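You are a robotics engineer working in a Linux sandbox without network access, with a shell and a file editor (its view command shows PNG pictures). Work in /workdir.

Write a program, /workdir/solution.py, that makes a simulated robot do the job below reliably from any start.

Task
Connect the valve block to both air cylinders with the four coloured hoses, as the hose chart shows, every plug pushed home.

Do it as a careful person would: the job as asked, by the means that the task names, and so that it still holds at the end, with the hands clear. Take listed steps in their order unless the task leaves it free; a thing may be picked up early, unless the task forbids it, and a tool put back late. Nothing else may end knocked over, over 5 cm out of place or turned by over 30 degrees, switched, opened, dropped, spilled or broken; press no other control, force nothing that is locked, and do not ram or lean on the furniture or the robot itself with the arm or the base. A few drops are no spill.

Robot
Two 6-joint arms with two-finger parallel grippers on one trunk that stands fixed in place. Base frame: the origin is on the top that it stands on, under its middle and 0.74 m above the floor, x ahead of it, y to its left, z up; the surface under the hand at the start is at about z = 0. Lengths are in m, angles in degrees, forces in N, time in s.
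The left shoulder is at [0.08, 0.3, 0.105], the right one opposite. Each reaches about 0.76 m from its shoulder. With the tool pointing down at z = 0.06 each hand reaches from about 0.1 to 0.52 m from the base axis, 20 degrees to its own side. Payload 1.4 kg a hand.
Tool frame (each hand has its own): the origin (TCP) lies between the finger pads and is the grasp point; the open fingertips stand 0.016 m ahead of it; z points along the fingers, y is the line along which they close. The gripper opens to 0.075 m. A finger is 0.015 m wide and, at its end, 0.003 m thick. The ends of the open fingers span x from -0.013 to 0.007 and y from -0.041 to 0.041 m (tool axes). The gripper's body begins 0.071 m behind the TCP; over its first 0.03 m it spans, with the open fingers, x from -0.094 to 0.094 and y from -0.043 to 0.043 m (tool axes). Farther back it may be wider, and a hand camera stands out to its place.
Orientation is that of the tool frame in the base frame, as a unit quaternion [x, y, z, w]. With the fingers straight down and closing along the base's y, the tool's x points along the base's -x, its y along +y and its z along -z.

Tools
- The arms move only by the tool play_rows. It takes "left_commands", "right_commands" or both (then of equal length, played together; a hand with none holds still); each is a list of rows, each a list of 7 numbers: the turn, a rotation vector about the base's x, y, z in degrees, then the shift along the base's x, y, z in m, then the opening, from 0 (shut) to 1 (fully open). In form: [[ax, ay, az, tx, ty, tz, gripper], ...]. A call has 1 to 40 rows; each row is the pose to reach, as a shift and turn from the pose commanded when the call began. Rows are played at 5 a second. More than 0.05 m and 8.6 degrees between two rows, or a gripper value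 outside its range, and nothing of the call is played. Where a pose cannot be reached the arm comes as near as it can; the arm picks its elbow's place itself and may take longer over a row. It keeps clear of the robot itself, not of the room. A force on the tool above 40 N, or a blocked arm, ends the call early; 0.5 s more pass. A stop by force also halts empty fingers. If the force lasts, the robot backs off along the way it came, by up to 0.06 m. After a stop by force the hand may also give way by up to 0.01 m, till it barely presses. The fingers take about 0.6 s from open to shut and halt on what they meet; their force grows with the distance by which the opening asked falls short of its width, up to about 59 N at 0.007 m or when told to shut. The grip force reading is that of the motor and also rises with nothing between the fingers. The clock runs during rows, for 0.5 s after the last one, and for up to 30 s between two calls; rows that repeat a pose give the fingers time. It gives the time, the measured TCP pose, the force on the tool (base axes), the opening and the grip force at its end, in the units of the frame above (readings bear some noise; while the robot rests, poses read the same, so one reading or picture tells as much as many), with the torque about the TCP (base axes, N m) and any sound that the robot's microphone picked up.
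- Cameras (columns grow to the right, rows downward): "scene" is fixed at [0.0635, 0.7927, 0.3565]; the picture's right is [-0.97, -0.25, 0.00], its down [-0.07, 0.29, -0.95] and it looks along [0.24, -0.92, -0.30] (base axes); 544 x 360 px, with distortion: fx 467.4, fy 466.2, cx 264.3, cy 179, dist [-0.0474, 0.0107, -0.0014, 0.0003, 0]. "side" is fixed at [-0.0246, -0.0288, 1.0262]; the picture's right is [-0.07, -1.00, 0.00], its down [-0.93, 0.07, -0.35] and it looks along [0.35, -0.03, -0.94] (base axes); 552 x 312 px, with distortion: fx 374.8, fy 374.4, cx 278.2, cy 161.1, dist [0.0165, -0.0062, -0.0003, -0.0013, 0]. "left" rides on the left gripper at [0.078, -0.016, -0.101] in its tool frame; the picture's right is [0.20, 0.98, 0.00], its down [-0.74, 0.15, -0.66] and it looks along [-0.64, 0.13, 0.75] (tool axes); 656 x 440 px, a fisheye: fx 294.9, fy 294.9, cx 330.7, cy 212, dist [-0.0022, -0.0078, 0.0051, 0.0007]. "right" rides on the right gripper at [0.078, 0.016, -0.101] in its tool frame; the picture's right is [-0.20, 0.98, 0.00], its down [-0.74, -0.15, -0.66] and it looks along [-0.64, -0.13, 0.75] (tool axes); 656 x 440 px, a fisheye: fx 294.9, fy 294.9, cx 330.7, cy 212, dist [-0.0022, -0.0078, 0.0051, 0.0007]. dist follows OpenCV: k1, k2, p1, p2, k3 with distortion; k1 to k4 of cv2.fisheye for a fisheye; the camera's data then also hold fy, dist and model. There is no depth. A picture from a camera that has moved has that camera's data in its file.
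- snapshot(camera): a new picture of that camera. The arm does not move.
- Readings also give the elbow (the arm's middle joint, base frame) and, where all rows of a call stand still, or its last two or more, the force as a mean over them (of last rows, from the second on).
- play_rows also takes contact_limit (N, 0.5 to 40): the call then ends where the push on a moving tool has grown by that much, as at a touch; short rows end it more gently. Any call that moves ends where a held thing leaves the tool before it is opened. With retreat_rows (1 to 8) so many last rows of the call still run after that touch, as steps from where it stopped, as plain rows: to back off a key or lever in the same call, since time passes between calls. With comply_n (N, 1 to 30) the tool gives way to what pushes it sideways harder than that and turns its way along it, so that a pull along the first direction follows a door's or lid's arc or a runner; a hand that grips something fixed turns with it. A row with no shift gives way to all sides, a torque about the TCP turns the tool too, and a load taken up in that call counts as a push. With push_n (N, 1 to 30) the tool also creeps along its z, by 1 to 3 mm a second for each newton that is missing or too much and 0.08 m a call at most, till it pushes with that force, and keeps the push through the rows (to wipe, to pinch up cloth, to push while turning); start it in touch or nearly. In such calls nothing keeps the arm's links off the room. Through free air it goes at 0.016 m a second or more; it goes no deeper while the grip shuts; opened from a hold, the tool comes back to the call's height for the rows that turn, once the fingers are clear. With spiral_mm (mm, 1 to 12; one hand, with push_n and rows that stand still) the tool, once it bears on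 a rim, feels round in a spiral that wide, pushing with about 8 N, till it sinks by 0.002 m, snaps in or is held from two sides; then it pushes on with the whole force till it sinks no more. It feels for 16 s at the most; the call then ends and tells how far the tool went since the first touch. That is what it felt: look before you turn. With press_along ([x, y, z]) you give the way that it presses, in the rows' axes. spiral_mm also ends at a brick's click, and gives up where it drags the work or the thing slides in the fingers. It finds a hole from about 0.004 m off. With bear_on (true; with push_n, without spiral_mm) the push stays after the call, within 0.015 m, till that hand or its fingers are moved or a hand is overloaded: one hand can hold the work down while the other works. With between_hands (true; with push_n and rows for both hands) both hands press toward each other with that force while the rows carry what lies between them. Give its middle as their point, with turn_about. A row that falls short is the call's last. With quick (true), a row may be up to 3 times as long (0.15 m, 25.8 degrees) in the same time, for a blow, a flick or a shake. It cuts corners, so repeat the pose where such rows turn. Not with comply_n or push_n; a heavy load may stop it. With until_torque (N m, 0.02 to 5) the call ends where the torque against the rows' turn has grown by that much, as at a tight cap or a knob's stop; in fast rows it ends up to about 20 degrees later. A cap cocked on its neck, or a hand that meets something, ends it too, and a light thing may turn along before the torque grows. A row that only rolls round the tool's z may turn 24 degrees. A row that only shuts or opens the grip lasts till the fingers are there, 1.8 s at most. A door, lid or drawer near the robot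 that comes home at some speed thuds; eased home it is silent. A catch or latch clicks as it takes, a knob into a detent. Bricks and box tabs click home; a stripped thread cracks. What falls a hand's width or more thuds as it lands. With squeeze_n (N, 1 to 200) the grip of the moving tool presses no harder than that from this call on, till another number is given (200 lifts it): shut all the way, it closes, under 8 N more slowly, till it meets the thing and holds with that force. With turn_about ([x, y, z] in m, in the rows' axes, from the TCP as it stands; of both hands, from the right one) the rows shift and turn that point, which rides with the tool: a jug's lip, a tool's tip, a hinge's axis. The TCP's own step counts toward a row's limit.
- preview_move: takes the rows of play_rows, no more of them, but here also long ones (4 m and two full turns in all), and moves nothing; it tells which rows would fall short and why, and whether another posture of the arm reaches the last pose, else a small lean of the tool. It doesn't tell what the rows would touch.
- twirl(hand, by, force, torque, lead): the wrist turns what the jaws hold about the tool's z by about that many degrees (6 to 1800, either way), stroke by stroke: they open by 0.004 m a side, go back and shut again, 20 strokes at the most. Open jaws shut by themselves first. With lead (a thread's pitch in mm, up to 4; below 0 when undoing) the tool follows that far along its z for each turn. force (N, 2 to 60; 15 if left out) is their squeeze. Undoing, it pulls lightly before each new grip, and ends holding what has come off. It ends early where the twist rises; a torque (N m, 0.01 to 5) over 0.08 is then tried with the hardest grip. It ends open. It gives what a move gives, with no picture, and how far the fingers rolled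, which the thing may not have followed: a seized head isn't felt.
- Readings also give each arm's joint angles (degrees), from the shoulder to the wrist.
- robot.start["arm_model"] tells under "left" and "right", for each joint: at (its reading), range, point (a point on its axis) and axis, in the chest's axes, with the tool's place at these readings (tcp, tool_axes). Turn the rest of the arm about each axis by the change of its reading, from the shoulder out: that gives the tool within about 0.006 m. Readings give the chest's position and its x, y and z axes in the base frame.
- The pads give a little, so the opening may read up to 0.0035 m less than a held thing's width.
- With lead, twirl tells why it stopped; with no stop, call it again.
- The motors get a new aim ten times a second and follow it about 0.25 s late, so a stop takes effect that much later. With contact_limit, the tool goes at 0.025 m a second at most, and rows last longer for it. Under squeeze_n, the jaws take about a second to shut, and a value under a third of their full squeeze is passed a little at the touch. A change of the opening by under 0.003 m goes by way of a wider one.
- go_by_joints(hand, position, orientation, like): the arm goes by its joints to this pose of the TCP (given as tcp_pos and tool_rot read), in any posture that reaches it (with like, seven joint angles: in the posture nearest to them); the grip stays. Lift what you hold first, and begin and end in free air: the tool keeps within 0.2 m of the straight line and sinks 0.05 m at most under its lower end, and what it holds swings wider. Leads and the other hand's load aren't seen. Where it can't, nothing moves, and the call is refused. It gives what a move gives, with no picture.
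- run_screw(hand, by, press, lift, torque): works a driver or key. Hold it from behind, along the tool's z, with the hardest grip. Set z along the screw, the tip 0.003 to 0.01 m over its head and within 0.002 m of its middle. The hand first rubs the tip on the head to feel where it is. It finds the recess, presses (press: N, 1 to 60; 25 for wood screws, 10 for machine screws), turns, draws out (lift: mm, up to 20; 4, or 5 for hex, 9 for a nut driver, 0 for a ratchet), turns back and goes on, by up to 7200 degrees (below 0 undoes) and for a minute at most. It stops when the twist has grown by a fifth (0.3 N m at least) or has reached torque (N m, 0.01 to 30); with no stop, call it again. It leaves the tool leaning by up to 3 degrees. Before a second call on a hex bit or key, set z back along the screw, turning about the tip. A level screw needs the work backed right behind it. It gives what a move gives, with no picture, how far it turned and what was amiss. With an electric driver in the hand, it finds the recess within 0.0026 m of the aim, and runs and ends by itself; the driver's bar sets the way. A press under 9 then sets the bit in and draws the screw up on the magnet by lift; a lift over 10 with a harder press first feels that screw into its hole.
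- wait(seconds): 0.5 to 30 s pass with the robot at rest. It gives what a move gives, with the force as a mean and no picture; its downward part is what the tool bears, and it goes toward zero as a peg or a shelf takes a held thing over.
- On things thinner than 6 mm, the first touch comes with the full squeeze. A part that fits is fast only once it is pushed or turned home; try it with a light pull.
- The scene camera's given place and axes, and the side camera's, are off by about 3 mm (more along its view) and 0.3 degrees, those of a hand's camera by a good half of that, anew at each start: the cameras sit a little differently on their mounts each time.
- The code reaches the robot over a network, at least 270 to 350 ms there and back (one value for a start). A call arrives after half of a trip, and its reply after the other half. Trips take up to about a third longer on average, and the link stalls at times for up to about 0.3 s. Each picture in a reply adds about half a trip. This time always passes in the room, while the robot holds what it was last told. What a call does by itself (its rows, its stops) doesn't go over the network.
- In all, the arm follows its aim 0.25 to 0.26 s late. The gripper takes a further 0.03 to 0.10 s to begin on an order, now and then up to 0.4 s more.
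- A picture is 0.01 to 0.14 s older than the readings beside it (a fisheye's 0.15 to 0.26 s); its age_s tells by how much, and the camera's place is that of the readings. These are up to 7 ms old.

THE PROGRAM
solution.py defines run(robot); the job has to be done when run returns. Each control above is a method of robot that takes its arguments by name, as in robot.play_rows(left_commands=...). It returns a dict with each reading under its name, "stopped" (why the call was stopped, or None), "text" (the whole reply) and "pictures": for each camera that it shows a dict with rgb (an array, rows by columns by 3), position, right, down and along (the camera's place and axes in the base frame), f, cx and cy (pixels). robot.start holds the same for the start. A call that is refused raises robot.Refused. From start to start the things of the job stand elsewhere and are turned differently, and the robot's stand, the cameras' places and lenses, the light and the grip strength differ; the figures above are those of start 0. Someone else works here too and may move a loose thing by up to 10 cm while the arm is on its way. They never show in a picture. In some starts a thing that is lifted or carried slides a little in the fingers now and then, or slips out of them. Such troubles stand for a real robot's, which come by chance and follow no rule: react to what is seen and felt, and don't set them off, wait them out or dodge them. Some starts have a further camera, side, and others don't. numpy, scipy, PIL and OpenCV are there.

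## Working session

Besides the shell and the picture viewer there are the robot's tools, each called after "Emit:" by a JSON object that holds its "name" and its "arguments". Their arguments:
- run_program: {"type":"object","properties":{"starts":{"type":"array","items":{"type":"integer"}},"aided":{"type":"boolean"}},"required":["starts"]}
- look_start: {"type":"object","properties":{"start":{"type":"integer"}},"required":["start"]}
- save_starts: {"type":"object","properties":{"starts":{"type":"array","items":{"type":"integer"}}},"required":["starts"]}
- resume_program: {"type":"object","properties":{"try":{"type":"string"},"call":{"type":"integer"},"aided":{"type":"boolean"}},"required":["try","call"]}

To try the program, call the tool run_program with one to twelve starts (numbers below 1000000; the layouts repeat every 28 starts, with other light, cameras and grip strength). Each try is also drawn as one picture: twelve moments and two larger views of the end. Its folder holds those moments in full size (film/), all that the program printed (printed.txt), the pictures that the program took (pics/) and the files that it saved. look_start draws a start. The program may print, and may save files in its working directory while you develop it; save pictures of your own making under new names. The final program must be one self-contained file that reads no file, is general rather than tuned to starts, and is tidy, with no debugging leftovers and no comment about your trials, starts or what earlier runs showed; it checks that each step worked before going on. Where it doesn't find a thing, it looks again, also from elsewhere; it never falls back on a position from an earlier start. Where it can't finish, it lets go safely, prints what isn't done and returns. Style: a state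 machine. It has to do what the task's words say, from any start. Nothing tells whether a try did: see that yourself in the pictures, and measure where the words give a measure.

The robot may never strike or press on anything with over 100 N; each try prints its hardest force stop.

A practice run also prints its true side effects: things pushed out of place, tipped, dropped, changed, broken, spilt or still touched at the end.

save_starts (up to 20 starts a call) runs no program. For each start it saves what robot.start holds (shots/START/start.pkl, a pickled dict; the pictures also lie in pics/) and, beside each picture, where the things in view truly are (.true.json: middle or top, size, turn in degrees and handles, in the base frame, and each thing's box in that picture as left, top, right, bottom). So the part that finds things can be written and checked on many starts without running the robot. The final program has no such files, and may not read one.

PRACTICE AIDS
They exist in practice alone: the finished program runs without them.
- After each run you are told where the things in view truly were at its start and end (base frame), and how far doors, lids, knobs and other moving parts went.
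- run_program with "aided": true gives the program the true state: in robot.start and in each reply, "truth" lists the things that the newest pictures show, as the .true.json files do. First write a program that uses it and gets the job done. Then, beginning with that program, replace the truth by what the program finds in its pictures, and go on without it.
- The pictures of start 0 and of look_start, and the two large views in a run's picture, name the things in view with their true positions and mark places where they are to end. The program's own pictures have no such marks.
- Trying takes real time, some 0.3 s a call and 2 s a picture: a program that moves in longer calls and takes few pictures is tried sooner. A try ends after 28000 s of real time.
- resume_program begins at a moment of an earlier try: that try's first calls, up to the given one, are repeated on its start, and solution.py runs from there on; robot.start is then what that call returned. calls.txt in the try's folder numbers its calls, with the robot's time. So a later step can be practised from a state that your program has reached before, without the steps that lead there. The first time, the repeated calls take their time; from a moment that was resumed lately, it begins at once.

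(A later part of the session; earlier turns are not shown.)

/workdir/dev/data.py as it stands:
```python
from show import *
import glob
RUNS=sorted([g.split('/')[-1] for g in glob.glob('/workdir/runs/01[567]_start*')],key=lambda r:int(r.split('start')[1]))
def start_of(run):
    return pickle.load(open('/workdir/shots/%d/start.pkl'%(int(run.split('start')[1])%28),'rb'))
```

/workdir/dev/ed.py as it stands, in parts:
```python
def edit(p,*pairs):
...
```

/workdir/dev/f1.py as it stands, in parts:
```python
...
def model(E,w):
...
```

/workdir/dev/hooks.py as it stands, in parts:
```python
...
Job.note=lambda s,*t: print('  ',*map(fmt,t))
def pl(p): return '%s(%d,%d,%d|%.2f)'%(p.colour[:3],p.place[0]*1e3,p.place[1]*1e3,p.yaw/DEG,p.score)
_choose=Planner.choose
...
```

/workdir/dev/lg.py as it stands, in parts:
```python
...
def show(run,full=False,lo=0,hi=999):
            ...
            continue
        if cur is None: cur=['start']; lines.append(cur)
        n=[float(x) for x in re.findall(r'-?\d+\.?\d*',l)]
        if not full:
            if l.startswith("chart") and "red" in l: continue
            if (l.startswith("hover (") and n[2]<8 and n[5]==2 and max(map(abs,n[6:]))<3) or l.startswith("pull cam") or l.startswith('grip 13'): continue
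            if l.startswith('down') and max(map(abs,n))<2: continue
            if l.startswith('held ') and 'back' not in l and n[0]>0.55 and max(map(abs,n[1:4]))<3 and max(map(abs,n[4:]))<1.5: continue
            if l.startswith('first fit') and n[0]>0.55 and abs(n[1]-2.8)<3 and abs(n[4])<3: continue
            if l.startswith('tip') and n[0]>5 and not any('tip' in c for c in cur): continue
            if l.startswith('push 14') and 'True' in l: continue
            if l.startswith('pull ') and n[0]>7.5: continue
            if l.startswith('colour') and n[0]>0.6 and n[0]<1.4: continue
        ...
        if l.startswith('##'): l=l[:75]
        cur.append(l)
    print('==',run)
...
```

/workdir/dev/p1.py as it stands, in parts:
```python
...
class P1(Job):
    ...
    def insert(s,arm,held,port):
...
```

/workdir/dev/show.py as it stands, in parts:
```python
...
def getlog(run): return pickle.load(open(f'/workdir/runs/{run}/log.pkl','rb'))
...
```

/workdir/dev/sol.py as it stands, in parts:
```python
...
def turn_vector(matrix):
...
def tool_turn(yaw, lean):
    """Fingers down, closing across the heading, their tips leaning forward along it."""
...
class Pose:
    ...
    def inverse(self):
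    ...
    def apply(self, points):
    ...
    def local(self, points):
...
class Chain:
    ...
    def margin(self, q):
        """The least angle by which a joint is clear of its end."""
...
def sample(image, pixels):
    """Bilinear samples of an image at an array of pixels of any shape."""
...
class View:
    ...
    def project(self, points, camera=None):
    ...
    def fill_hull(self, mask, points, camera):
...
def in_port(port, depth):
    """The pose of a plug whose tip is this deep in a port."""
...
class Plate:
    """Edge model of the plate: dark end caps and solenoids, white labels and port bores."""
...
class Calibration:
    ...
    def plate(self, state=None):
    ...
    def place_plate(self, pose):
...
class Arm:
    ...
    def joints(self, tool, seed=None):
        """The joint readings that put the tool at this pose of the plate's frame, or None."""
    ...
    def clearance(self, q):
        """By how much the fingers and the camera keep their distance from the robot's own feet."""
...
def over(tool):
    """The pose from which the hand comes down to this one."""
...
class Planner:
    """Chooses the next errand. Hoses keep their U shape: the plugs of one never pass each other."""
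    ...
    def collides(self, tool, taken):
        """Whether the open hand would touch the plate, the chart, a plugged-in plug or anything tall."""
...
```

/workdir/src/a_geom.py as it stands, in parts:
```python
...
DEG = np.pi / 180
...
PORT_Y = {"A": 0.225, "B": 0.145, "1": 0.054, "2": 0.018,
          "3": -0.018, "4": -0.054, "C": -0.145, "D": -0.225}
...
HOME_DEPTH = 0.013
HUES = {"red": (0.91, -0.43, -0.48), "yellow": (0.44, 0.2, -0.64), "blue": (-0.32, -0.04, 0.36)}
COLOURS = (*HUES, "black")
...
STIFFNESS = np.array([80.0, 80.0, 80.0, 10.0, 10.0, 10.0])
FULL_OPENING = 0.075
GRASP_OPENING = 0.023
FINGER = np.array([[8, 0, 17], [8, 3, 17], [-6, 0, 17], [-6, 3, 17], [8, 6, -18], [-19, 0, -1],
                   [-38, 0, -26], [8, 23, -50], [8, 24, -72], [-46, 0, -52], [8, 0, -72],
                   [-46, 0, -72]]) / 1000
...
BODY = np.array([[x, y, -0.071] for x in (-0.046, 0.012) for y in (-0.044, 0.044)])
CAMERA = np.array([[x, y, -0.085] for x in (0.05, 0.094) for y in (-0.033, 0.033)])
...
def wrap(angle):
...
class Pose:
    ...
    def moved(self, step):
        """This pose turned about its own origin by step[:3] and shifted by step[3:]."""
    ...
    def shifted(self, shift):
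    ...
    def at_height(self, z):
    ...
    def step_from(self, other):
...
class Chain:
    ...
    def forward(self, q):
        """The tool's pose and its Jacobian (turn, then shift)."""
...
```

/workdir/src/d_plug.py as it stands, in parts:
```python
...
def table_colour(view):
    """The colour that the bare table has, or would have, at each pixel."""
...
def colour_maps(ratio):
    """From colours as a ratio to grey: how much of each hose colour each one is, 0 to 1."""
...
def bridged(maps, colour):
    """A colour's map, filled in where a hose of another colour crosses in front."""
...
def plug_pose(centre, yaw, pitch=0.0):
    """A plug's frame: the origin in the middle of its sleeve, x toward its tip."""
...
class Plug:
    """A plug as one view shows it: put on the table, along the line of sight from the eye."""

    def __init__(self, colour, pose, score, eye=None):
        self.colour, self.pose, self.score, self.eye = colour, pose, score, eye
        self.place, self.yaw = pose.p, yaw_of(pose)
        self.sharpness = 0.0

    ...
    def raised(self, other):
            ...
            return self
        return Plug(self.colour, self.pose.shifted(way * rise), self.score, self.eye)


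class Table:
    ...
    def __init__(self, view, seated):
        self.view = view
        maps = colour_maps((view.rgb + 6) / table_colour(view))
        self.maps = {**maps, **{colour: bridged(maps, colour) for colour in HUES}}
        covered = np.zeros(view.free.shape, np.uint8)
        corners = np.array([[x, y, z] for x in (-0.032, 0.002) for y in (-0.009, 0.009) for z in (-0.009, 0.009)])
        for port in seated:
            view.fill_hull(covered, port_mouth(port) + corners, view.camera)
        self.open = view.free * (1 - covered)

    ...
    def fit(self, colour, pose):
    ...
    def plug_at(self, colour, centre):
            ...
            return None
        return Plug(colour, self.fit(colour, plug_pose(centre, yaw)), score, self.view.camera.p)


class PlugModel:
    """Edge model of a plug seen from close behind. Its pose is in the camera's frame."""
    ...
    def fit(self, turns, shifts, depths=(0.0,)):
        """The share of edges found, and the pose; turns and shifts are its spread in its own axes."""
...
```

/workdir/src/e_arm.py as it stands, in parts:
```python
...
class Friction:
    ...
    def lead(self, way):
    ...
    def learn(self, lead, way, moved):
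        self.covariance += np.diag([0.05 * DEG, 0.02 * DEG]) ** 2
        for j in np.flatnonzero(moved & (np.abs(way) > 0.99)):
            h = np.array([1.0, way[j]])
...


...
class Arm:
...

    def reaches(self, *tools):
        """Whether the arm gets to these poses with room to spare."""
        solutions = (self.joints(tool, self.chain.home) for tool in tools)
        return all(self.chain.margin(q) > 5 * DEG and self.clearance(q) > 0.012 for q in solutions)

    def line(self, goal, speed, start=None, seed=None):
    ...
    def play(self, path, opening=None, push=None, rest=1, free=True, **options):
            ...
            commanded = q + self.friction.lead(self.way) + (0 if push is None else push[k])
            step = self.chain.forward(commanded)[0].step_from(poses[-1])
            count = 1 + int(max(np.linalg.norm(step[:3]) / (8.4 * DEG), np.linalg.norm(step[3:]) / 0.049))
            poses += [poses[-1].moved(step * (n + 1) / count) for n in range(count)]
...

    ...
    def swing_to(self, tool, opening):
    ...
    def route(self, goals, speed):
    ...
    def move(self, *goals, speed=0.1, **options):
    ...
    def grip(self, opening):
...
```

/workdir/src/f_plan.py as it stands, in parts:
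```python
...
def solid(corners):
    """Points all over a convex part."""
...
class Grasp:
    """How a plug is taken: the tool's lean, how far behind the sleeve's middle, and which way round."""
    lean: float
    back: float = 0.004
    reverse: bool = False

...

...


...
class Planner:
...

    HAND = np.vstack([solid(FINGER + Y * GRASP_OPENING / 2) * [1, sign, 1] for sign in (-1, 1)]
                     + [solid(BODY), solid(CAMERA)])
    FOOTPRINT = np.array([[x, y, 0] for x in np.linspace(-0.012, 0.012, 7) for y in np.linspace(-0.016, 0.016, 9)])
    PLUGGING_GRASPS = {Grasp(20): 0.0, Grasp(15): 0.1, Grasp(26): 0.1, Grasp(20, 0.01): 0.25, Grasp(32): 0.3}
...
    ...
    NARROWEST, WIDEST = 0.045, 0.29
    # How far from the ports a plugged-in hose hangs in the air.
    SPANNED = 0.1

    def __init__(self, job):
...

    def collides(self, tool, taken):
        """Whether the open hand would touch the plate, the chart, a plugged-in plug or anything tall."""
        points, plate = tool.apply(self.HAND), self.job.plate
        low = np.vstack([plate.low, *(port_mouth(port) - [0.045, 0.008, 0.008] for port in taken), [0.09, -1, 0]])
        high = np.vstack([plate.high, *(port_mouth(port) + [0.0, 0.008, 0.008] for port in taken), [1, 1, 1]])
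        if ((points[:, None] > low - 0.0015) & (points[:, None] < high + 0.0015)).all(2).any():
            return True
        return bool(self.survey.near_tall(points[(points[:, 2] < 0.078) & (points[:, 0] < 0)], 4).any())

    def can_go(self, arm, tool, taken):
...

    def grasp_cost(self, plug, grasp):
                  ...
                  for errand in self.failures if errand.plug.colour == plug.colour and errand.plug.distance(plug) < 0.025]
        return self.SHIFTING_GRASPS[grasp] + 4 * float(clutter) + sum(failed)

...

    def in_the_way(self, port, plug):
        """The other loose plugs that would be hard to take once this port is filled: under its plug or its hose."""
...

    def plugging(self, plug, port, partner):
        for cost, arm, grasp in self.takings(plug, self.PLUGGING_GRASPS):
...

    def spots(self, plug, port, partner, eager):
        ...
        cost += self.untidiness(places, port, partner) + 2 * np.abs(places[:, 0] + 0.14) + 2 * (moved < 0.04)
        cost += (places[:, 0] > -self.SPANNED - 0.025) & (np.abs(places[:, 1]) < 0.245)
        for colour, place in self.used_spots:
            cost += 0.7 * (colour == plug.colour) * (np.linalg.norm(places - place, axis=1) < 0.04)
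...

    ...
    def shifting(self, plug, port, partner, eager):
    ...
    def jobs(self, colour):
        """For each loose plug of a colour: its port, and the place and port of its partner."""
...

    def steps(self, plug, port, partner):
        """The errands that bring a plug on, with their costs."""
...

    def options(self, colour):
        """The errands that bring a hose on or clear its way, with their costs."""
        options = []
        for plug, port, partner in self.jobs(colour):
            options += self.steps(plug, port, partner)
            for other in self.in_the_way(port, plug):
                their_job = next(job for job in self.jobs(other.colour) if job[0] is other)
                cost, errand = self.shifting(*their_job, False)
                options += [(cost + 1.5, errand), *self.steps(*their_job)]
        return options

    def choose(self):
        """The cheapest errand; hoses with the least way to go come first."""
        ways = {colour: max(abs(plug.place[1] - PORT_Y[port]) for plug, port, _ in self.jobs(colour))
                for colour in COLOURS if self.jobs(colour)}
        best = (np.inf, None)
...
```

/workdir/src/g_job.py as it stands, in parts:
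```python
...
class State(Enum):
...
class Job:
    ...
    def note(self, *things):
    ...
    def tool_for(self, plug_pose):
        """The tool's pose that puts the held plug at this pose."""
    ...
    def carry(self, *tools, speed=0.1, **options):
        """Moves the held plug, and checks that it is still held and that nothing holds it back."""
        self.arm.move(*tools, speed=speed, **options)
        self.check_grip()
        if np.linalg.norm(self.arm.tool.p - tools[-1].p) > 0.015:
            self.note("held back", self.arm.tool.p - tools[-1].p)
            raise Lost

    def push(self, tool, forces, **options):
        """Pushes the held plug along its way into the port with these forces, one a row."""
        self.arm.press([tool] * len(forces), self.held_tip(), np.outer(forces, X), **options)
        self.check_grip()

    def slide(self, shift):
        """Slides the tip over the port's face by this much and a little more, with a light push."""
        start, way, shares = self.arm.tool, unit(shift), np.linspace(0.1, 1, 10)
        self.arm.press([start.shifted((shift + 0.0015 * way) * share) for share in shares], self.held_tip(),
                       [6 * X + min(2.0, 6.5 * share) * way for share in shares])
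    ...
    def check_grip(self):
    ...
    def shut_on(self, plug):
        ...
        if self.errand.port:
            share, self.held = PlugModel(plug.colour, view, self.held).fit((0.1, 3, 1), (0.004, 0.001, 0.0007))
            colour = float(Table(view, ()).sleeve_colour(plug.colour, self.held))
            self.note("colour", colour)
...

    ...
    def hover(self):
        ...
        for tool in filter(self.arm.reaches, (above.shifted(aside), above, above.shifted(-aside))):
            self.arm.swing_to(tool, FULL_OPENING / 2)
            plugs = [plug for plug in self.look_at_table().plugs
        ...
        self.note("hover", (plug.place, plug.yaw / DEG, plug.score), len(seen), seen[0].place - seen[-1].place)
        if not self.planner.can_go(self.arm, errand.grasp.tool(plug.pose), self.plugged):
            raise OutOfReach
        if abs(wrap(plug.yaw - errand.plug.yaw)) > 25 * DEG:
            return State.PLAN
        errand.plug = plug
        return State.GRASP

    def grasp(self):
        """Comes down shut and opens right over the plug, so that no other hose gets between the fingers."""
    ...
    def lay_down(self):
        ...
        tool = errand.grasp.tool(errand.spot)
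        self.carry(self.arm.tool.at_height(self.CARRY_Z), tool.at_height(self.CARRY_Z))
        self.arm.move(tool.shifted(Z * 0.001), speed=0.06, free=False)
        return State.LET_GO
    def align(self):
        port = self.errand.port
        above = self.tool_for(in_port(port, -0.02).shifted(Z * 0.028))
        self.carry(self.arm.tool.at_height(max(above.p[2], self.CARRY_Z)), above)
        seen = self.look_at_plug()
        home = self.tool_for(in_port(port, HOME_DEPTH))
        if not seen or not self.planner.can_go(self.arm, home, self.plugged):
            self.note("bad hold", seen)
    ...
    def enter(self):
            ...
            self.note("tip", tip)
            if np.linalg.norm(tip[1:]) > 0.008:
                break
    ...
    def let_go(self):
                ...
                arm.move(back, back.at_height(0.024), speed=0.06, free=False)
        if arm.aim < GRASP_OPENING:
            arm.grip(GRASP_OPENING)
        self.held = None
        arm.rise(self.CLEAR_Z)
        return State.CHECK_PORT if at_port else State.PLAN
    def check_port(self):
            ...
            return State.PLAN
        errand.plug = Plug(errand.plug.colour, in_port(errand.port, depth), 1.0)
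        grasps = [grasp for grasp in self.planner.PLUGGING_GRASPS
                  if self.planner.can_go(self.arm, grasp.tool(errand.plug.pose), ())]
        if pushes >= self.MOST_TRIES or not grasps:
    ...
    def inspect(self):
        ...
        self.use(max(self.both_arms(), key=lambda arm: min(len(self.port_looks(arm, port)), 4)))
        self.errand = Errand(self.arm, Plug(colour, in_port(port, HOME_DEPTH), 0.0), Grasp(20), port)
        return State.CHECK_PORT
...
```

```bash
cd /workdir/dev && python3 - <<'E'
from data import *
import types
L=getlog('026_start10'); plate=Plate()
for k,e in enumerate(L[:-1]):
    if e['tag']=='align' and L[k+1]['tag']!='align' and L[k-1]['tag']!='align':
        port={28:'4',29:'4',126:'1'}.get(k,'D')
        tool=in_port(port,HOME_DEPTH)@(e['mount']@e['held']).inverse()
        p=tool.apply(Planner.HAND); d=np.maximum(plate.low-p[:,None],p[:,None]-plate.high).max(2); i=np.unravel_index(d.argmin(),d.shape)
        robot=types.SimpleNamespace(start=start_of('026_start10'),n=0); job=Job(robot); job.calibration.place_plate(e['plate']); arm=job.arms['left']
        say(k,port,mm(tool.p),dg(turn_vector(tool.R@tool_turn(0,0).T)),'gap',mm(d.min()),i[1],mm(tool.local(p[i[0]])),[dg(arm.chain.margin(arm.joints(t,arm.chain.home))) for t in (tool,over(tool))],[round(arm.clearance(arm.joints(t,arm.chain.home)),3) for t in (tool,over(tool))],job.planner.collides(tool,e['plugged']))
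E
```

```text
29 4 [-12.6 -54.2  46.5] [  0.44 -19.06  -0.4 ] gap 0.7 12 [-26.6  11.5 -11. ] [np.float64(37.61), np.float64(29.76)] [np.float64(0.23), np.float64(0.224)] True
84 D [ -11.7 -225.    47.5] [ -0.86 -20.5    0.12] gap 0.9 6 [-25.2  12.7  -8.8] [np.float64(33.42), np.float64(25.61)] [np.float64(0.113), np.float64(0.105)] True
126 1 [-12.9  53.7  47. ] [ -0.76 -18.16   0.28] gap 0.8 12 [-26.6 -11.5 -11. ] [np.float64(32.73), np.float64(24.95)] [np.float64(0.28), np.float64(0.269)] True
```

```bash
cd /workdir && python3 - <<'E'
import sys; sys.path.insert(0,'dev')
from ed import edit
edit('a_geom.py',("FULL_OPENING = 0.075\nGRASP_OPENING = 0.023\n","GRASP_OPENING, WIDE_OPENING, FULL_OPENING = 0.023, 0.04, 0.075\n"))
edit('d_plug.py',
('''    def __init__(self, colour, pose, score, eye=None):
        self.colour, self.pose, self.score, self.eye = colour, pose, score, eye
''','''    def __init__(self, colour, pose, score=1.0, eye=None, covered=False):
        self.colour, self.pose, self.score, self.eye, self.covered = colour, pose, score, eye, covered
'''),
("self.pose.shifted(way * rise), self.score, self.eye)","self.pose.shifted(way * rise), self.score, self.eye, self.covered)"),
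('''        maps = colour_maps((view.rgb + 6) / table_colour(view))
        self.maps = {**maps, **{colour: bridged(maps, colour) for colour in HUES}}
''','''        self.plain = colour_maps((view.rgb + 6) / table_colour(view))
        self.maps = {**self.plain, **{colour: bridged(self.plain, colour) for colour in HUES}}
'''),
("        covered = np.zeros(view.free.shape, np.uint8)","        in_ports = np.zeros(view.free.shape, np.uint8)"),
("view.fill_hull(covered,","view.fill_hull(in_ports,"),("view.free * (1 - covered)","view.free * (1 - in_ports)"),
('''        return Plug(colour, self.fit(colour, plug_pose(centre, yaw)), score, self.view.camera.p)
''','''        pose = self.fit(colour, plug_pose(centre, yaw))
        return Plug(colour, pose, score, self.view.camera.p, self.is_covered(colour, pose))

    def is_covered(self, colour, pose):
        """Whether another hose lies over a sleeve."""
        points = pose.apply([[x, y, 0] for x in np.linspace(-0.011, 0.011, 12) for y in np.linspace(-0.0045, 0.0045, 5)])
        others = [sample(self.plain[other], self.view.project(points)) for other in COLOURS if other != colour]
        return (np.max(others, 0) > 0.5).mean() > 0.08
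'''))
edit('e_arm.py',
('''        self.covariance += np.diag([0.05 * DEG, 0.02 * DEG]) ** 2
''','''        if np.abs(lead - self.lead(way)).max() > 1.3 * DEG:
            return
        self.covariance += np.diag([0.05 * DEG, 0.02 * DEG]) ** 2
'''),
('''    def reaches(self, *tools):
        """Whether the arm gets to these poses with room to spare."""
        solutions = (self.joints(tool, self.chain.home) for tool in tools)
        return all(self.chain.margin(q) > 5 * DEG and self.clearance(q) > 0.012 for q in solutions)
''','''    def reaches(self, *tools, spare=0):
        """Whether the arm gets to these poses; plans ask for room to spare."""
        solutions = (self.joints(tool, self.chain.home) for tool in tools)
        return all(self.chain.margin(q) > (4 + 4 * spare) * DEG and self.clearance(q) > 0.006 + 0.007 * spare
                   for q in solutions)
'''),
('''            step = self.chain.forward(commanded)[0].step_from(poses[-1])
''','''            commanded = np.clip(commanded, *(self.chain.range + [DEG, -DEG]).T)
            step = self.chain.forward(commanded)[0].step_from(poses[-1])
'''))
edit('f_plan.py',
("    back: float = 0.004","    back: float = 0.006"),
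('''    HAND = np.vstack([solid(FINGER + Y * GRASP_OPENING / 2) * [1, sign, 1] for sign in (-1, 1)]
                     + [solid(BODY), solid(CAMERA)])
''','''    HANDS = {opening: np.vstack([solid(FINGER + Y * opening / 2) * [1, sign, 1] for sign in (-1, 1)]
                                + [solid(BODY), solid(CAMERA)]) for opening in (GRASP_OPENING, WIDE_OPENING)}
'''),
("{Grasp(20): 0.0, Grasp(15): 0.1, Grasp(26): 0.1, Grasp(20, 0.01): 0.25, Grasp(32): 0.3}","{Grasp(22): 0.0, Grasp(17): 0.1, Grasp(27): 0.1, Grasp(22, 0.01): 0.25, Grasp(32): 0.3}"),
("    # How far from the ports a plugged-in hose hangs in the air.\n    SPANNED = 0.1\n",""),
("    def collides(self, tool, taken):","    def collides(self, tool, taken, margin=0.0015, opening=GRASP_OPENING):"),
("tool.apply(self.HAND), self.job.plate","tool.apply(self.HANDS[opening]), self.job.plate"),
("(points[:, None] > low - 0.0015) & (points[:, None] < high + 0.0015)","(points[:, None] > low - margin) & (points[:, None] < high + margin)"),
("(points[:, 0] < 0)], 4).any())","(points[:, 0] < 0)], 3 + int(1500 * margin)).any())"),
('''    def can_go(self, arm, tool, taken):
        return not self.collides(tool, taken) and arm.reaches(tool, over(tool))
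''','''    def can_go(self, arm, tool, taken, spare=1):
        return not self.collides(tool, taken, 0.002 * spare) and arm.reaches(tool, over(tool), spare=spare)
'''),
("        return self.SHIFTING_GRASPS[grasp] + 4 * float(clutter) + sum(failed)","        return self.SHIFTING_GRASPS[grasp] + 4 * float(clutter) + 2 * (plug.covered and not grasp.on_hose) + sum(failed)"),
(("    def in_the_way","    def plugging"),'''    def in_loop(self, places, port, colour):
        """Whether a plug bound for this port would be trapped at these places by a hose that gets plugged in.

        On the port's own side of the plate, only the part of the loop that hangs in the air is a hindrance.
        """
        ys = [PORT_Y[each] for each in self.job.chart[colour]]
        middle, half = np.mean(ys), np.ptp(ys) / 2
        depth = 0.11 if middle * PORT_Y[port] > 0 else 0.25 - 0.85 * half
        return np.hypot(places[..., 0] / depth, (places[..., 1] - middle) / (half + 0.04)) < 1

    def in_the_way(self, port, plug):
        """The jobs of the other loose plugs that would be hard to take once this port is filled."""
        def blocked(other):
            tool = Grasp(22).tool(other.pose)
            return other.place[0] > -0.1 and self.collides(tool, [port]) and not self.collides(tool, [])

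        return [(other, its_port, partner) for colour in COLOURS for other, its_port, partner in self.jobs(colour)
                if other is not plug
                and (blocked(other) or colour != plug.colour and self.in_loop(other.place, its_port, plug.colour))]

'''),
('''        cost += (places[:, 0] > -self.SPANNED - 0.025) & (np.abs(places[:, 1]) < 0.245)
''','''        for colour in set(COLOURS) - {plug.colour}:
            cost += (0.5 if eager else 1.5) * self.in_loop(places + X * 0.02, port, colour)
'''),
(("    def steps(self","    def choose"),'''    def options(self, colour):
        """The errands that bring a hose on or clear its way, with their costs."""
        options = []
        for plug, port, partner in self.jobs(colour):
            options.append(self.plugging(plug, port, partner))
            if options[-1][0] < 1:
                continue
            cost, errand = self.shifting(plug, port, partner, True)
            options.append((cost + 3.2 - 8 * abs(plug.place[1] - PORT_Y[port]), errand))
            for their_job in self.in_the_way(port, plug):
                cost, errand = self.shifting(*their_job, False)
                options.append((cost + 1.2, errand))
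        return options

'''))
edit('g_job.py',
('''        self.arm.move(*tools, speed=speed, **options)
        self.check_grip()
        if np.linalg.norm(self.arm.tool.p - tools[-1].p) > 0.015:
            self.note("held back", self.arm.tool.p - tools[-1].p)
            raise Lost
''','''        self.arm.move(*tools, speed=speed, **options)
        self.check_grip()
        if np.linalg.norm(self.arm.tool.p - tools[-1].p) > 0.015:
            self.note("held back", self.arm.tool.p - tools[-1].p)
            raise Lost

    def ferry(self, goal):
        """Carries the held plug across in short stages, so that a caught hose is noticed early."""
        start = self.arm.tool.at_height(max(goal.p[2], self.CARRY_Z))
        step = goal.step_from(start)
        count = int(np.linalg.norm(step[3:]) / 0.09) + 1
        self.arm.route([start, goal], 0.1)
        for k in range(count):
            self.carry(*[start] * (k == 0), start.moved(step * (k + 1) / count))
'''),
('''            share, self.held = PlugModel(plug.colour, view, self.held).fit((0.1, 3, 1), (0.004, 0.001, 0.0007))
''','''            model = PlugModel(plug.colour, view, self.held)
            share, self.held = model.fit((0.1, 3, 1), (0.004, 0.001, 0.0007))
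            free_share, free_pose = model.fit((0.1, 6, 1), (0.01, 0.0005, 0.01), np.linspace(-0.015, 0.015, 7))
            if free_share > share + 0.1:
                self.note("free fit", share, free_share, free_pose.step_from(self.held))
                share, self.held = free_share, free_pose
'''),
("self.arm.swing_to(tool, FULL_OPENING / 2)","self.arm.swing_to(tool, WIDE_OPENING)"),
('''        if not self.planner.can_go(self.arm, errand.grasp.tool(plug.pose), self.plugged):
            raise OutOfReach
        if abs(wrap(plug.yaw - errand.plug.yaw)) > 25 * DEG:
            return State.PLAN
''','''        if plug.covered > errand.plug.covered or abs(wrap(plug.yaw - errand.plug.yaw)) > 25 * DEG:
            self.note("changed", plug.covered)
            raise Lost
        if not self.planner.can_go(self.arm, errand.grasp.tool(plug.pose), self.plugged, spare=0):
            raise OutOfReach
'''),
("        self.carry(self.arm.tool.at_height(self.CARRY_Z), tool.at_height(self.CARRY_Z))\n","        self.ferry(tool.at_height(self.CARRY_Z))\n"),
('''        above = self.tool_for(in_port(port, -0.02).shifted(Z * 0.028))
        self.carry(self.arm.tool.at_height(max(above.p[2], self.CARRY_Z)), above)
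''','''        self.ferry(self.tool_for(in_port(port, -0.02).shifted(Z * 0.028)))
'''),
("can_go(self.arm, home, self.plugged):","can_go(self.arm, home, self.plugged, spare=0):"),
("            if np.linalg.norm(tip[1:]) > 0.008:","            if np.linalg.norm(tip[1:]) > 0.008 or tip[0] < -0.005:"),
('''        if arm.aim < GRASP_OPENING:
            arm.grip(GRASP_OPENING)
''','''        if arm.aim < GRASP_OPENING:
            tight = at_port or self.planner.collides(arm.tool, self.plugged, opening=WIDE_OPENING)
            arm.grip(GRASP_OPENING if tight else WIDE_OPENING)
'''),
("in_port(errand.port, depth), 1.0)","in_port(errand.port, depth))"),
("grasp.tool(errand.plug.pose), ())]","grasp.tool(errand.plug.pose), (), spare=0)]"),
("in_port(port, HOME_DEPTH), 0.0), Grasp(20), port)","in_port(port, HOME_DEPTH)), None, port)"))
E
sed -i "s/def pl(p): return '%s(%d,%d,%d|%.2f)'%(p.colour\[:3\],/def pl(p): return '%s(%d,%d,%d|%.2f)'%(p.colour[:3]+'*'*bool(p.covered),/" dev/hooks.py
sed -i 's/abs(n\[1\]-2.8)<3/abs(n[1]-0.8)<3.5/' dev/lg.py
bash dev/build.sh; cd dev; python3 r1.py; python3 offplan.py 0 2 4 6 8 10 11 15 16 21 22 24 25 26
```

```text
4 [(22, True), (17, False), (27, True), (22, True), (32, True)] 2 [[True, True, True, True, True], [False, False, False, True, False]]
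10 [(22, False), (17, False), (27, True), (22, False), (32, True)] 1 [[True, True, True, True, True], [False, False, False, True, False]]
0 0.58 0.4 8 right bla(-50,-29,0|0.74) Grasp(lean=22, back=0.006, reverse=False) 4 3993
2 0.45 0.4 8 right bla(-109,-24,-7|0.88) Grasp(lean=22, back=0.006, reverse=False) 4 5360
4 0.53 16.5 7 left blu(-78,61,-12|0.77) Grasp(lean=22, back=0.006, reverse=False) 2 10209
6 0.54 7.7 8 right red(-79,-173,11|0.83) Grasp(lean=22, back=0.006, reverse=False) [-160.  -200.     7.5] 5171
8 0.61 0.4 8 right bla(-142,-103,-11|0.92) Grasp(lean=22, back=0.006, reverse=False) C 5118
10 0.57 3.0 6 left bla(-141,-24,-11|0.91) Grasp(lean=22, back=0.006, reverse=False) C 9011
11 0.54 8.9 8 right bla(-41,-33,0|0.70) Grasp(lean=22, back=0.006, reverse=False) [-120.   -40.     7.5] 4895
15 0.52 8.8 8 right red(-157,-61,14|0.97) Grasp(lean=22, back=0.006, reverse=False) [-160.    40.     7.5] 4970
16 0.56 5.0 8 right blu(-77,-75,-7|0.95) Grasp(lean=22, back=0.006, reverse=False) [-210.   -60.     7.5] 4977
21 0.53 8.2 8 right bla(-60,-68,12|0.80) Grasp(lean=22, back=0.006, reverse=False) [-140.  -150.     7.5] 5088
22 0.6 6.8 8 right blu(-87,-76,-23|0.92) Grasp(lean=22, back=0.006, reverse=False) [-100.  -270.     7.5] 4129
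24 0.7 19.3 8 right bla(-120,4,3|0.89) Grasp(lean=22, back=0.006, reverse=False) [-140.  -120.     7.5] 5371
25 0.79 19.7 8 right red(-81,-143,-28|0.94) Grasp(lean=22, back=0.006, reverse=False) [-140.  -220.     7.5] 5178
26 0.57 5.9 8 right blu(-157,-60,-22|0.99) Grasp(lean=22, back=0.006, reverse=False) [-200.  -150.     7.5] 5069
```

```bash
cd /workdir && ls && wc -l src/*.py dev/sol.py && cat solution.py && cat dev/hooks.py && cat dev/build.sh
```

```text
bak
dev
pics
runs
shots
solution.py
src
start0
   160 src/a_geom.py
   169 src/b_view.py
   133 src/c_plate.py
   307 src/d_plug.py
   248 src/e_arm.py
   247 src/f_plan.py
   477 src/g_job.py
  1741 dev/sol.py
  3482 total
import sys; sys.path.insert(0,'/workdir/dev')
from hooks import *
def run(robot):
    robot=Spy(robot); job=Job(robot); job.MOST_ERRANDS=24
    try: job.run()
    finally: save(); say(''.join(sorted(job.plugged)),job.errands)
import pickle, time, numpy as np, sol
from sol import *
np.set_printoptions(suppress=True,linewidth=220)
LOG=[]
import builtins
say=builtins.print
def print(*a):
    with open('dbg.txt','a') as f: say(*a,file=f)
class Spy:
    def __init__(s,robot): s.r=robot; s.start=robot.start; s.Refused=robot.Refused; s.truth=robot.start.get('truth'); s.n=0; s.pic=None
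    def __getattr__(s,k):
        f=getattr(s.r,k)
        def g(**kw):
            r=f(**kw); s.n+=1
            if r.get('truth'): s.truth=r['truth']
            if k=='snapshot': s.pic=r['pictures'][kw['camera']]
            else:
                extra=[l for l in r['text'].split('\n') if 'joints allow' not in l and 'stops so far' not in l and 'heard: snap' not in l and not any(l.startswith(k) for k in ('t:','left_','right_','chest','head pan'))]
                if extra or r['stopped']: print('   ##',s.n,r['t'],r['stopped'],extra)
            return r
        return g
def mm(v): return (np.asarray(v)*1000).round(1)
def dg(v): return np.degrees(v).round(2)
_anchor=Job.anchor
def anchor(s,view,*a,**k):
    arm=s.arm; _anchor(s,view,*a,**k); d=view.fit.camera.step_from(view.prediction[0])
    big=np.linalg.norm(d[3:])>0.002 or not view.anchored
    print('    look' if not big else '  LOOK',len(LOG),arm.side[0],view.fit.count,round(view.fit.share,2),dg(d[:3]).round(1),mm(d[3:]))
    LOG.append(dict(side=arm.side,pic=s.robot.pic,mount=view.mount,opening=view.opening,camera=view.camera,anchored=view.anchored,q=arm.q.copy(),truth=s.robot.truth,plate=s.calibration.plate(),tool=arm.tool,call=s.robot.n,tag=getattr(s,'tag',None),held=s.held,plugged=dict(s.plugged),colour=s.errand and s.errand.plug.colour))
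    return view
Job.anchor=anchor
def fmt(x):
    if isinstance(x,np.ndarray): return str(mm(x).tolist()) if len(x)!=6 else str(dg(x[:3]).round(1).tolist()+mm(x[3:]).tolist())
    if isinstance(x,(float,np.floating)): return '%.1fmm'%(x*1000) if abs(x)<0.05 else '%.2f'%x
    if isinstance(x,tuple): return '('+' '.join(map(fmt,x))+')'
    return str(x)
Job.note=lambda s,*t: print('  ',*map(fmt,t))
def pl(p): return '%s(%d,%d,%d|%.2f)'%(p.colour[:3]+'*'*bool(p.covered),p.place[0]*1e3,p.place[1]*1e3,p.yaw/DEG,p.score)
_choose=Planner.choose
def choose(s):
    t=time.process_time(); e=_choose(s); j=s.job
    print('PLUGS',''.join(j.plugged),*map(pl,j.loose_plugs()))
    if e: print('DO',e.arm.side,pl(e.plug),'%d/%d/%d'%(e.grasp.lean,e.grasp.back*1e3,e.grasp.reverse),'->',e.port or (mm(e.spot.p[:2]).tolist(),round(yaw_of(e.spot)/DEG)),'call',j.robot.n,'look',len(LOG),'t',round(j.arm.reply['t']),'cpu',round(time.process_time()-t,1))
    return e
Planner.choose=choose
for _st in State:
    def _wrap(f,name):
        def g(s):
            s.tag=name
            if name=='plan' and getattr(s,'ck',None): checkpoint(s,'%s_%d'%(s.ck,s.robot.n))
            try: return f(s)
            except (Lost,OutOfReach) as e: print('  EXC',name,type(e).__name__); raise
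        return g
    setattr(Job,_st.name.lower(),_wrap(getattr(Job,_st.name.lower()),_st.name.lower()))
def save(): pickle.dump(LOG,open('log.pkl','wb'))
def checkpoint(job,name,**extra):
    r=job.robot; job.robot=None
    for a in job.arms.values(): a.robot=None
    pickle.dump((job,r.n,r.truth,extra),open('/workdir/dev/ck_%s.pkl'%name,'wb')); job.robot=r
    for a in job.arms.values(): a.robot=r
    print('CHECKPOINT',name,'call',r.n)
def restore(robot,name):
    job,n,truth,extra=pickle.load(open('/workdir/dev/ck_%s.pkl'%name,'rb')); job.robot=robot; robot.n=n; robot.truth=truth
    for a in job.arms.values(): a.robot=robot
    return job,extra
def true_plugs(job,colour=None):
    P=job.calibration.plate(); yaw=job.calibration.state[3]
    return [(t['name'].split()[0],P.local(np.array(t['centre'])),wrap(np.radians(t['yaw']+90)-yaw),t['tilt']) for t in job.robot.truth if 'plug' in t['name'] and (colour is None or t['name'].startswith(colour))]
#!/bin/bash
cd /workdir/src; cat [a-z]_*.py > /workdir/dev/sol.py
```

```bash
cd /workdir && cat src/f_plan.py
```

```text
# ---------------------------------------------------------------- planning

class Survey:
    """What is known of the table: the loose plugs, where hoses lie and where something tall stands."""

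    GRID = Table.GRID
    TALL_Z = 0.055

    def __init__(self):
        self.plugs = []
        self.sharpness = np.zeros(self.GRID.shape[:2], np.float32)
        self.hoses = {colour: np.full_like(self.sharpness, 0.1) for colour in COLOURS}
        self.tall, self.tall_seen = np.ones_like(self.sharpness), np.zeros_like(self.sharpness)

    def value(self, grid_map, points):
        return sample(grid_map, ((points[..., :2] - self.GRID[0, 0, :2]) / Table.STEP)[..., ::-1])

    def age(self, moved_colour):
        """After a hose has been handled, newer pictures overrule all that is known."""
        self.plugs = [plug for plug in self.plugs if plug.colour != moved_colour]
        self.sharpness *= 0.01
        for plug in self.plugs:
            plug.sharpness *= 0.01

    def add(self, table):
        low, high = self.GRID * [1, 1, 0] + Z * 0.004, self.GRID * [1, 1, 0] + Z * self.TALL_Z
        sharpness = table.sharpness(low)
        better = sharpness > self.sharpness
        self.sharpness[better] = sharpness[better]
        for colour in COLOURS:
            self.hoses[colour][better] = table.amount(colour, low[better])[0]
        amount, seen = table.amount("yellow", high)
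        bulky = cv2.morphologyEx(cv2.morphologyEx(np.uint8(amount > 0.3), cv2.MORPH_CLOSE, disc(1)),
                                 cv2.MORPH_OPEN, disc(5))
        self.tall[cv2.erode(np.uint8(seen), disc(6)) > bulky] = 0
        self.tall_seen[bulky > 0] = 1
        self.add_plugs(table)

    def add_plugs(self, table):
        outline = np.array([[x, y, 0] for x in (-0.025, 0, 0.022) for y in (-0.012, 0.012)])
        self.plugs = [plug for plug in self.plugs
                      if table.sharpness(plug.pose.apply(outline)).min() < plug.sharpness + 0.02]
        for plug in table.plugs:
            plug.sharpness = float(table.sharpness(plug.pose.apply(outline)).mean())
            same = [other for other in self.plugs if other.colour == plug.colour and other.distance(plug) < 0.02]
            if all(other.sharpness * other.score < plug.sharpness * plug.score for other in same):
                self.plugs = [other for other in self.plugs if other not in same] + [plug]

    def near_tall(self, points, cells):
        return self.value(cv2.dilate(self.tall * self.tall_seen, disc(cells)), points) > 0.5

    def best_plugs(self, colour, count):
        """The surest loose plugs of a colour, from left to right."""
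        plugs = [plug for plug in self.plugs if plug.colour == colour and not self.near_tall(plug.place, 3)]
        return sorted(sorted(plugs, key=lambda plug: -plug.score)[:count], key=lambda plug: -plug.place[1])

    def clutter(self, colour, points):
        """How much of other hoses lies at these points, along the last but one axis."""
        return self.value(np.max([self.hoses[other] for other in COLOURS if other != colour], 0), points).mean(-1)


def solid(corners):
    """Points all over a convex part."""
    return np.array([a + (b - a) * share for a, b in combinations(corners, 2) for share in np.linspace(0, 1, 6)])


def over(tool):
    """The pose from which the hand comes down to this one."""
    return tool.shifted(0.012 * tool.R[:, 0]).at_height(0.09)


@dataclass(frozen=True)
class Grasp:
    """How a plug is taken: the tool's lean, how far behind the sleeve's middle, and which way round."""
    lean: float
    back: float = 0.006
    reverse: bool = False

    @property
    def on_hose(self):
        return self.back > 2 * SLEEVE_HALF

    def tool(self, plug_pose):
        R = tool_turn(yaw_of(plug_pose) + np.pi * self.reverse, self.lean * DEG)
        place = plug_pose.apply(-X * self.back)
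        return Pose(R, place - Z * (SLEEVE_RADIUS + R[2] @ FINGER[0]))


@dataclass
class Errand:
    """An arm takes a plug to a port, or, with no port, lays it down at a spot."""
    arm: Arm
    plug: Plug
    grasp: Grasp
    port: str = None
    spot: Pose = None
    tries: int = 0


class Planner:
    """Chooses the next errand. Hoses keep their U shape: the plugs of one never pass each other."""

    HANDS = {opening: np.vstack([solid(FINGER + Y * opening / 2) * [1, sign, 1] for sign in (-1, 1)]
                                + [solid(BODY), solid(CAMERA)]) for opening in (GRASP_OPENING, WIDE_OPENING)}
    FOOTPRINT = np.array([[x, y, 0] for x in np.linspace(-0.012, 0.012, 7) for y in np.linspace(-0.016, 0.016, 9)])
    PLUGGING_GRASPS = {Grasp(22): 0.0, Grasp(17): 0.1, Grasp(27): 0.1, Grasp(22, 0.01): 0.25, Grasp(32): 0.3}
    SHIFTING_GRASPS = {**PLUGGING_GRASPS, Grasp(6): 0.3, Grasp(10, -0.008): 0.4,
                       Grasp(10, 0.042): 0.8, Grasp(20, 0.055): 0.9,
                       Grasp(8, 0.0, True): 0.8, Grasp(8, 0.045, True): 1.2}
    NARROWEST, WIDEST = 0.045, 0.29

    def __init__(self, job):
        self.job, self.survey = job, job.survey
        self.failures, self.used_spots = [], []

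    def collides(self, tool, taken, margin=0.0015, opening=GRASP_OPENING):
        """Whether the open hand would touch the plate, the chart, a plugged-in plug or anything tall."""
        points, plate = tool.apply(self.HANDS[opening]), self.job.plate
        low = np.vstack([plate.low, *(port_mouth(port) - [0.045, 0.008, 0.008] for port in taken), [0.09, -1, 0]])
        high = np.vstack([plate.high, *(port_mouth(port) + [0.0, 0.008, 0.008] for port in taken), [1, 1, 1]])
        if ((points[:, None] > low - margin) & (points[:, None] < high + margin)).all(2).any():
            return True
        return bool(self.survey.near_tall(points[(points[:, 2] < 0.078) & (points[:, 0] < 0)], 3 + int(1500 * margin)).any())

    def can_go(self, arm, tool, taken, spare=1):
        return not self.collides(tool, taken, 0.002 * spare) and arm.reaches(tool, over(tool), spare=spare)

    def grasp_cost(self, plug, grasp):
        clutter = self.survey.clutter(plug.colour, plug.pose.apply(self.FOOTPRINT - X * grasp.back))
        failed = [0.2 + 0.5 * (abs(errand.grasp.back - grasp.back) < 0.01) + 0.4 * (errand.grasp == grasp)
                  for errand in self.failures if errand.plug.colour == plug.colour and errand.plug.distance(plug) < 0.025]
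        return self.SHIFTING_GRASPS[grasp] + 4 * float(clutter) + 2 * (plug.covered and not grasp.on_hose) + sum(failed)

    def takings(self, plug, grasps):
        """The arms and grasps that can take a plug, with their costs, the best first."""
        found = []
        for cost, grasp in sorted(((self.grasp_cost(plug, g), g) for g in grasps), key=lambda pair: pair[0]):
            for arm in self.job.arms.values():
                if self.can_go(arm, grasp.tool(plug.pose), self.job.plugged):
                    stretch = np.linalg.norm(arm.joints(grasp.tool(plug.pose), arm.chain.home) - arm.chain.home)
                    found.append((cost + 0.1 * stretch + 0.05 * (arm is not self.job.arm), arm, grasp))
        return sorted(found, key=lambda taking: taking[0])

    def untidiness(self, places, port, partner):
        """The cost of bringing a plug to these places while its partner stays where it is."""
        if partner is None:
            return np.zeros(places.shape[:-1])
        place, partner_port = partner
        aside = (places[..., 1] - place[1]) * np.sign(PORT_Y[port] - PORT_Y[partner_port])
        apart = np.linalg.norm(places[..., :2] - place[:2], axis=-1)
        return 40 * np.maximum(self.NARROWEST - aside, 0) + 25 * np.maximum(apart - self.WIDEST, 0)

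    def in_loop(self, places, port, colour):
        """Whether a plug bound for this port would be trapped at these places by a hose that gets plugged in.

        On the port's own side of the plate, only the part of the loop that hangs in the air is a hindrance.
        """
        ys = [PORT_Y[each] for each in self.job.chart[colour]]
        middle, half = np.mean(ys), np.ptp(ys) / 2
        depth = 0.11 if middle * PORT_Y[port] > 0 else 0.25 - 0.85 * half
        return np.hypot(places[..., 0] / depth, (places[..., 1] - middle) / (half + 0.04)) < 1

    def in_the_way(self, port, plug):
        """The jobs of the other loose plugs that would be hard to take once this port is filled."""
        def blocked(other):
            tool = Grasp(22).tool(other.pose)
            return other.place[0] > -0.1 and self.collides(tool, [port]) and not self.collides(tool, [])

        return [(other, its_port, partner) for colour in COLOURS for other, its_port, partner in self.jobs(colour)
                if other is not plug
                and (blocked(other) or colour != plug.colour and self.in_loop(other.place, its_port, plug.colour))]

    def plugging(self, plug, port, partner):
        for cost, arm, grasp in self.takings(plug, self.PLUGGING_GRASPS):
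            if self.can_go(arm, grasp.tool(in_port(port, HOME_DEPTH)), self.job.plugged):
                cost += float(self.untidiness(in_port(port, 0).p, port, partner))
                return cost + 3 * len(self.in_the_way(port, plug)), Errand(arm, plug, grasp, port)
        return np.inf, None

    def spots(self, plug, port, partner, eager):
        """Free places for a plug with their costs, the best first; if eager, near to its port."""
        places = np.stack(np.meshgrid(np.arange(-0.25, -0.085, 0.01), np.arange(-0.3, 0.301, 0.01), SLEEVE_RADIUS),
                          -1).reshape(-1, 3)
        moved = np.linalg.norm(places - plug.place, axis=1)
        cost = 6 * self.survey.clutter(plug.colour, places[:, None] + self.FOOTPRINT * [2.5, 1.4, 1])
        cost += self.untidiness(places, port, partner) + 2 * np.abs(places[:, 0] + 0.14) + 2 * (moved < 0.04)
        for colour in set(COLOURS) - {plug.colour}:
            cost += (0.5 if eager else 1.5) * self.in_loop(places + X * 0.02, port, colour)
        for colour, place in self.used_spots:
            cost += 0.7 * (colour == plug.colour) * (np.linalg.norm(places - place, axis=1) < 0.04)
        cost += 8 * np.abs(places[:, 1] - PORT_Y[port]) if eager else 5 * moved
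        for other in self.job.loose_plugs():
            if other is not plug:
                cost += 40 * np.maximum(0.05 - np.linalg.norm(places - other.place, axis=1), 0)
        return [(cost[k], places[k]) for k in np.argsort(cost)[:240:3]]

    def laying(self, arm, plug, grasp, spots):
        """The best of these spots at which this arm can lay the plug down, with its cost."""
        for yaw in np.radians([0, 40, -40, 80, -80]):
            for cost, place in spots:
                if self.can_go(arm, grasp.tool(plug_pose(place, yaw)), self.job.plugged):
                    return cost + abs(yaw), plug_pose(place, yaw)
        return np.inf, None

    def shifting(self, plug, port, partner, eager):
        spots, best, arms = self.spots(plug, port, partner, eager), (np.inf, None), []
        for cost, arm, grasp in self.takings(plug, self.SHIFTING_GRASPS):
            if arm not in arms:
                spot_cost, spot = self.laying(arm, plug, grasp, spots)
                best = min(best, (cost + spot_cost, Errand(arm, plug, grasp, spot=spot)), key=lambda o: o[0])
                arms += [arm] if spot else []
        return best

    def jobs(self, colour):
        """For each loose plug of a colour: its port, and the place and port of its partner."""
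        plugs, ports = self.job.loose_plugs(colour), self.job.free_ports(colour)
        if len(plugs) == 2:
            return [(plugs[k], ports[k], (plugs[1 - k].place, ports[1 - k])) for k in range(2)]
        return [(plug, min(ports, key=lambda port: abs(PORT_Y[port] - plug.place[1])), None) for plug in plugs]

    def options(self, colour):
        """The errands that bring a hose on or clear its way, with their costs."""
        options = []
        for plug, port, partner in self.jobs(colour):
            options.append(self.plugging(plug, port, partner))
            if options[-1][0] < 1:
                continue
            cost, errand = self.shifting(plug, port, partner, True)
            options.append((cost + 3.2 - 8 * abs(plug.place[1] - PORT_Y[port]), errand))
            for their_job in self.in_the_way(port, plug):
                cost, errand = self.shifting(*their_job, False)
                options.append((cost + 1.2, errand))
        return options

    def choose(self):
        """The cheapest errand; hoses with the least way to go come first."""
        ways = {colour: max(abs(plug.place[1] - PORT_Y[port]) for plug, port, _ in self.jobs(colour))
                for colour in COLOURS if self.jobs(colour)}
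        best = (np.inf, None)
        for colour in sorted(ways, key=ways.get):
            wait = 10 * ways[colour]
            if wait < best[0]:
                best = min([best] + [(cost + wait, errand) for cost, errand in self.options(colour)],
                           key=lambda option: option[0])
        return best[1]
```

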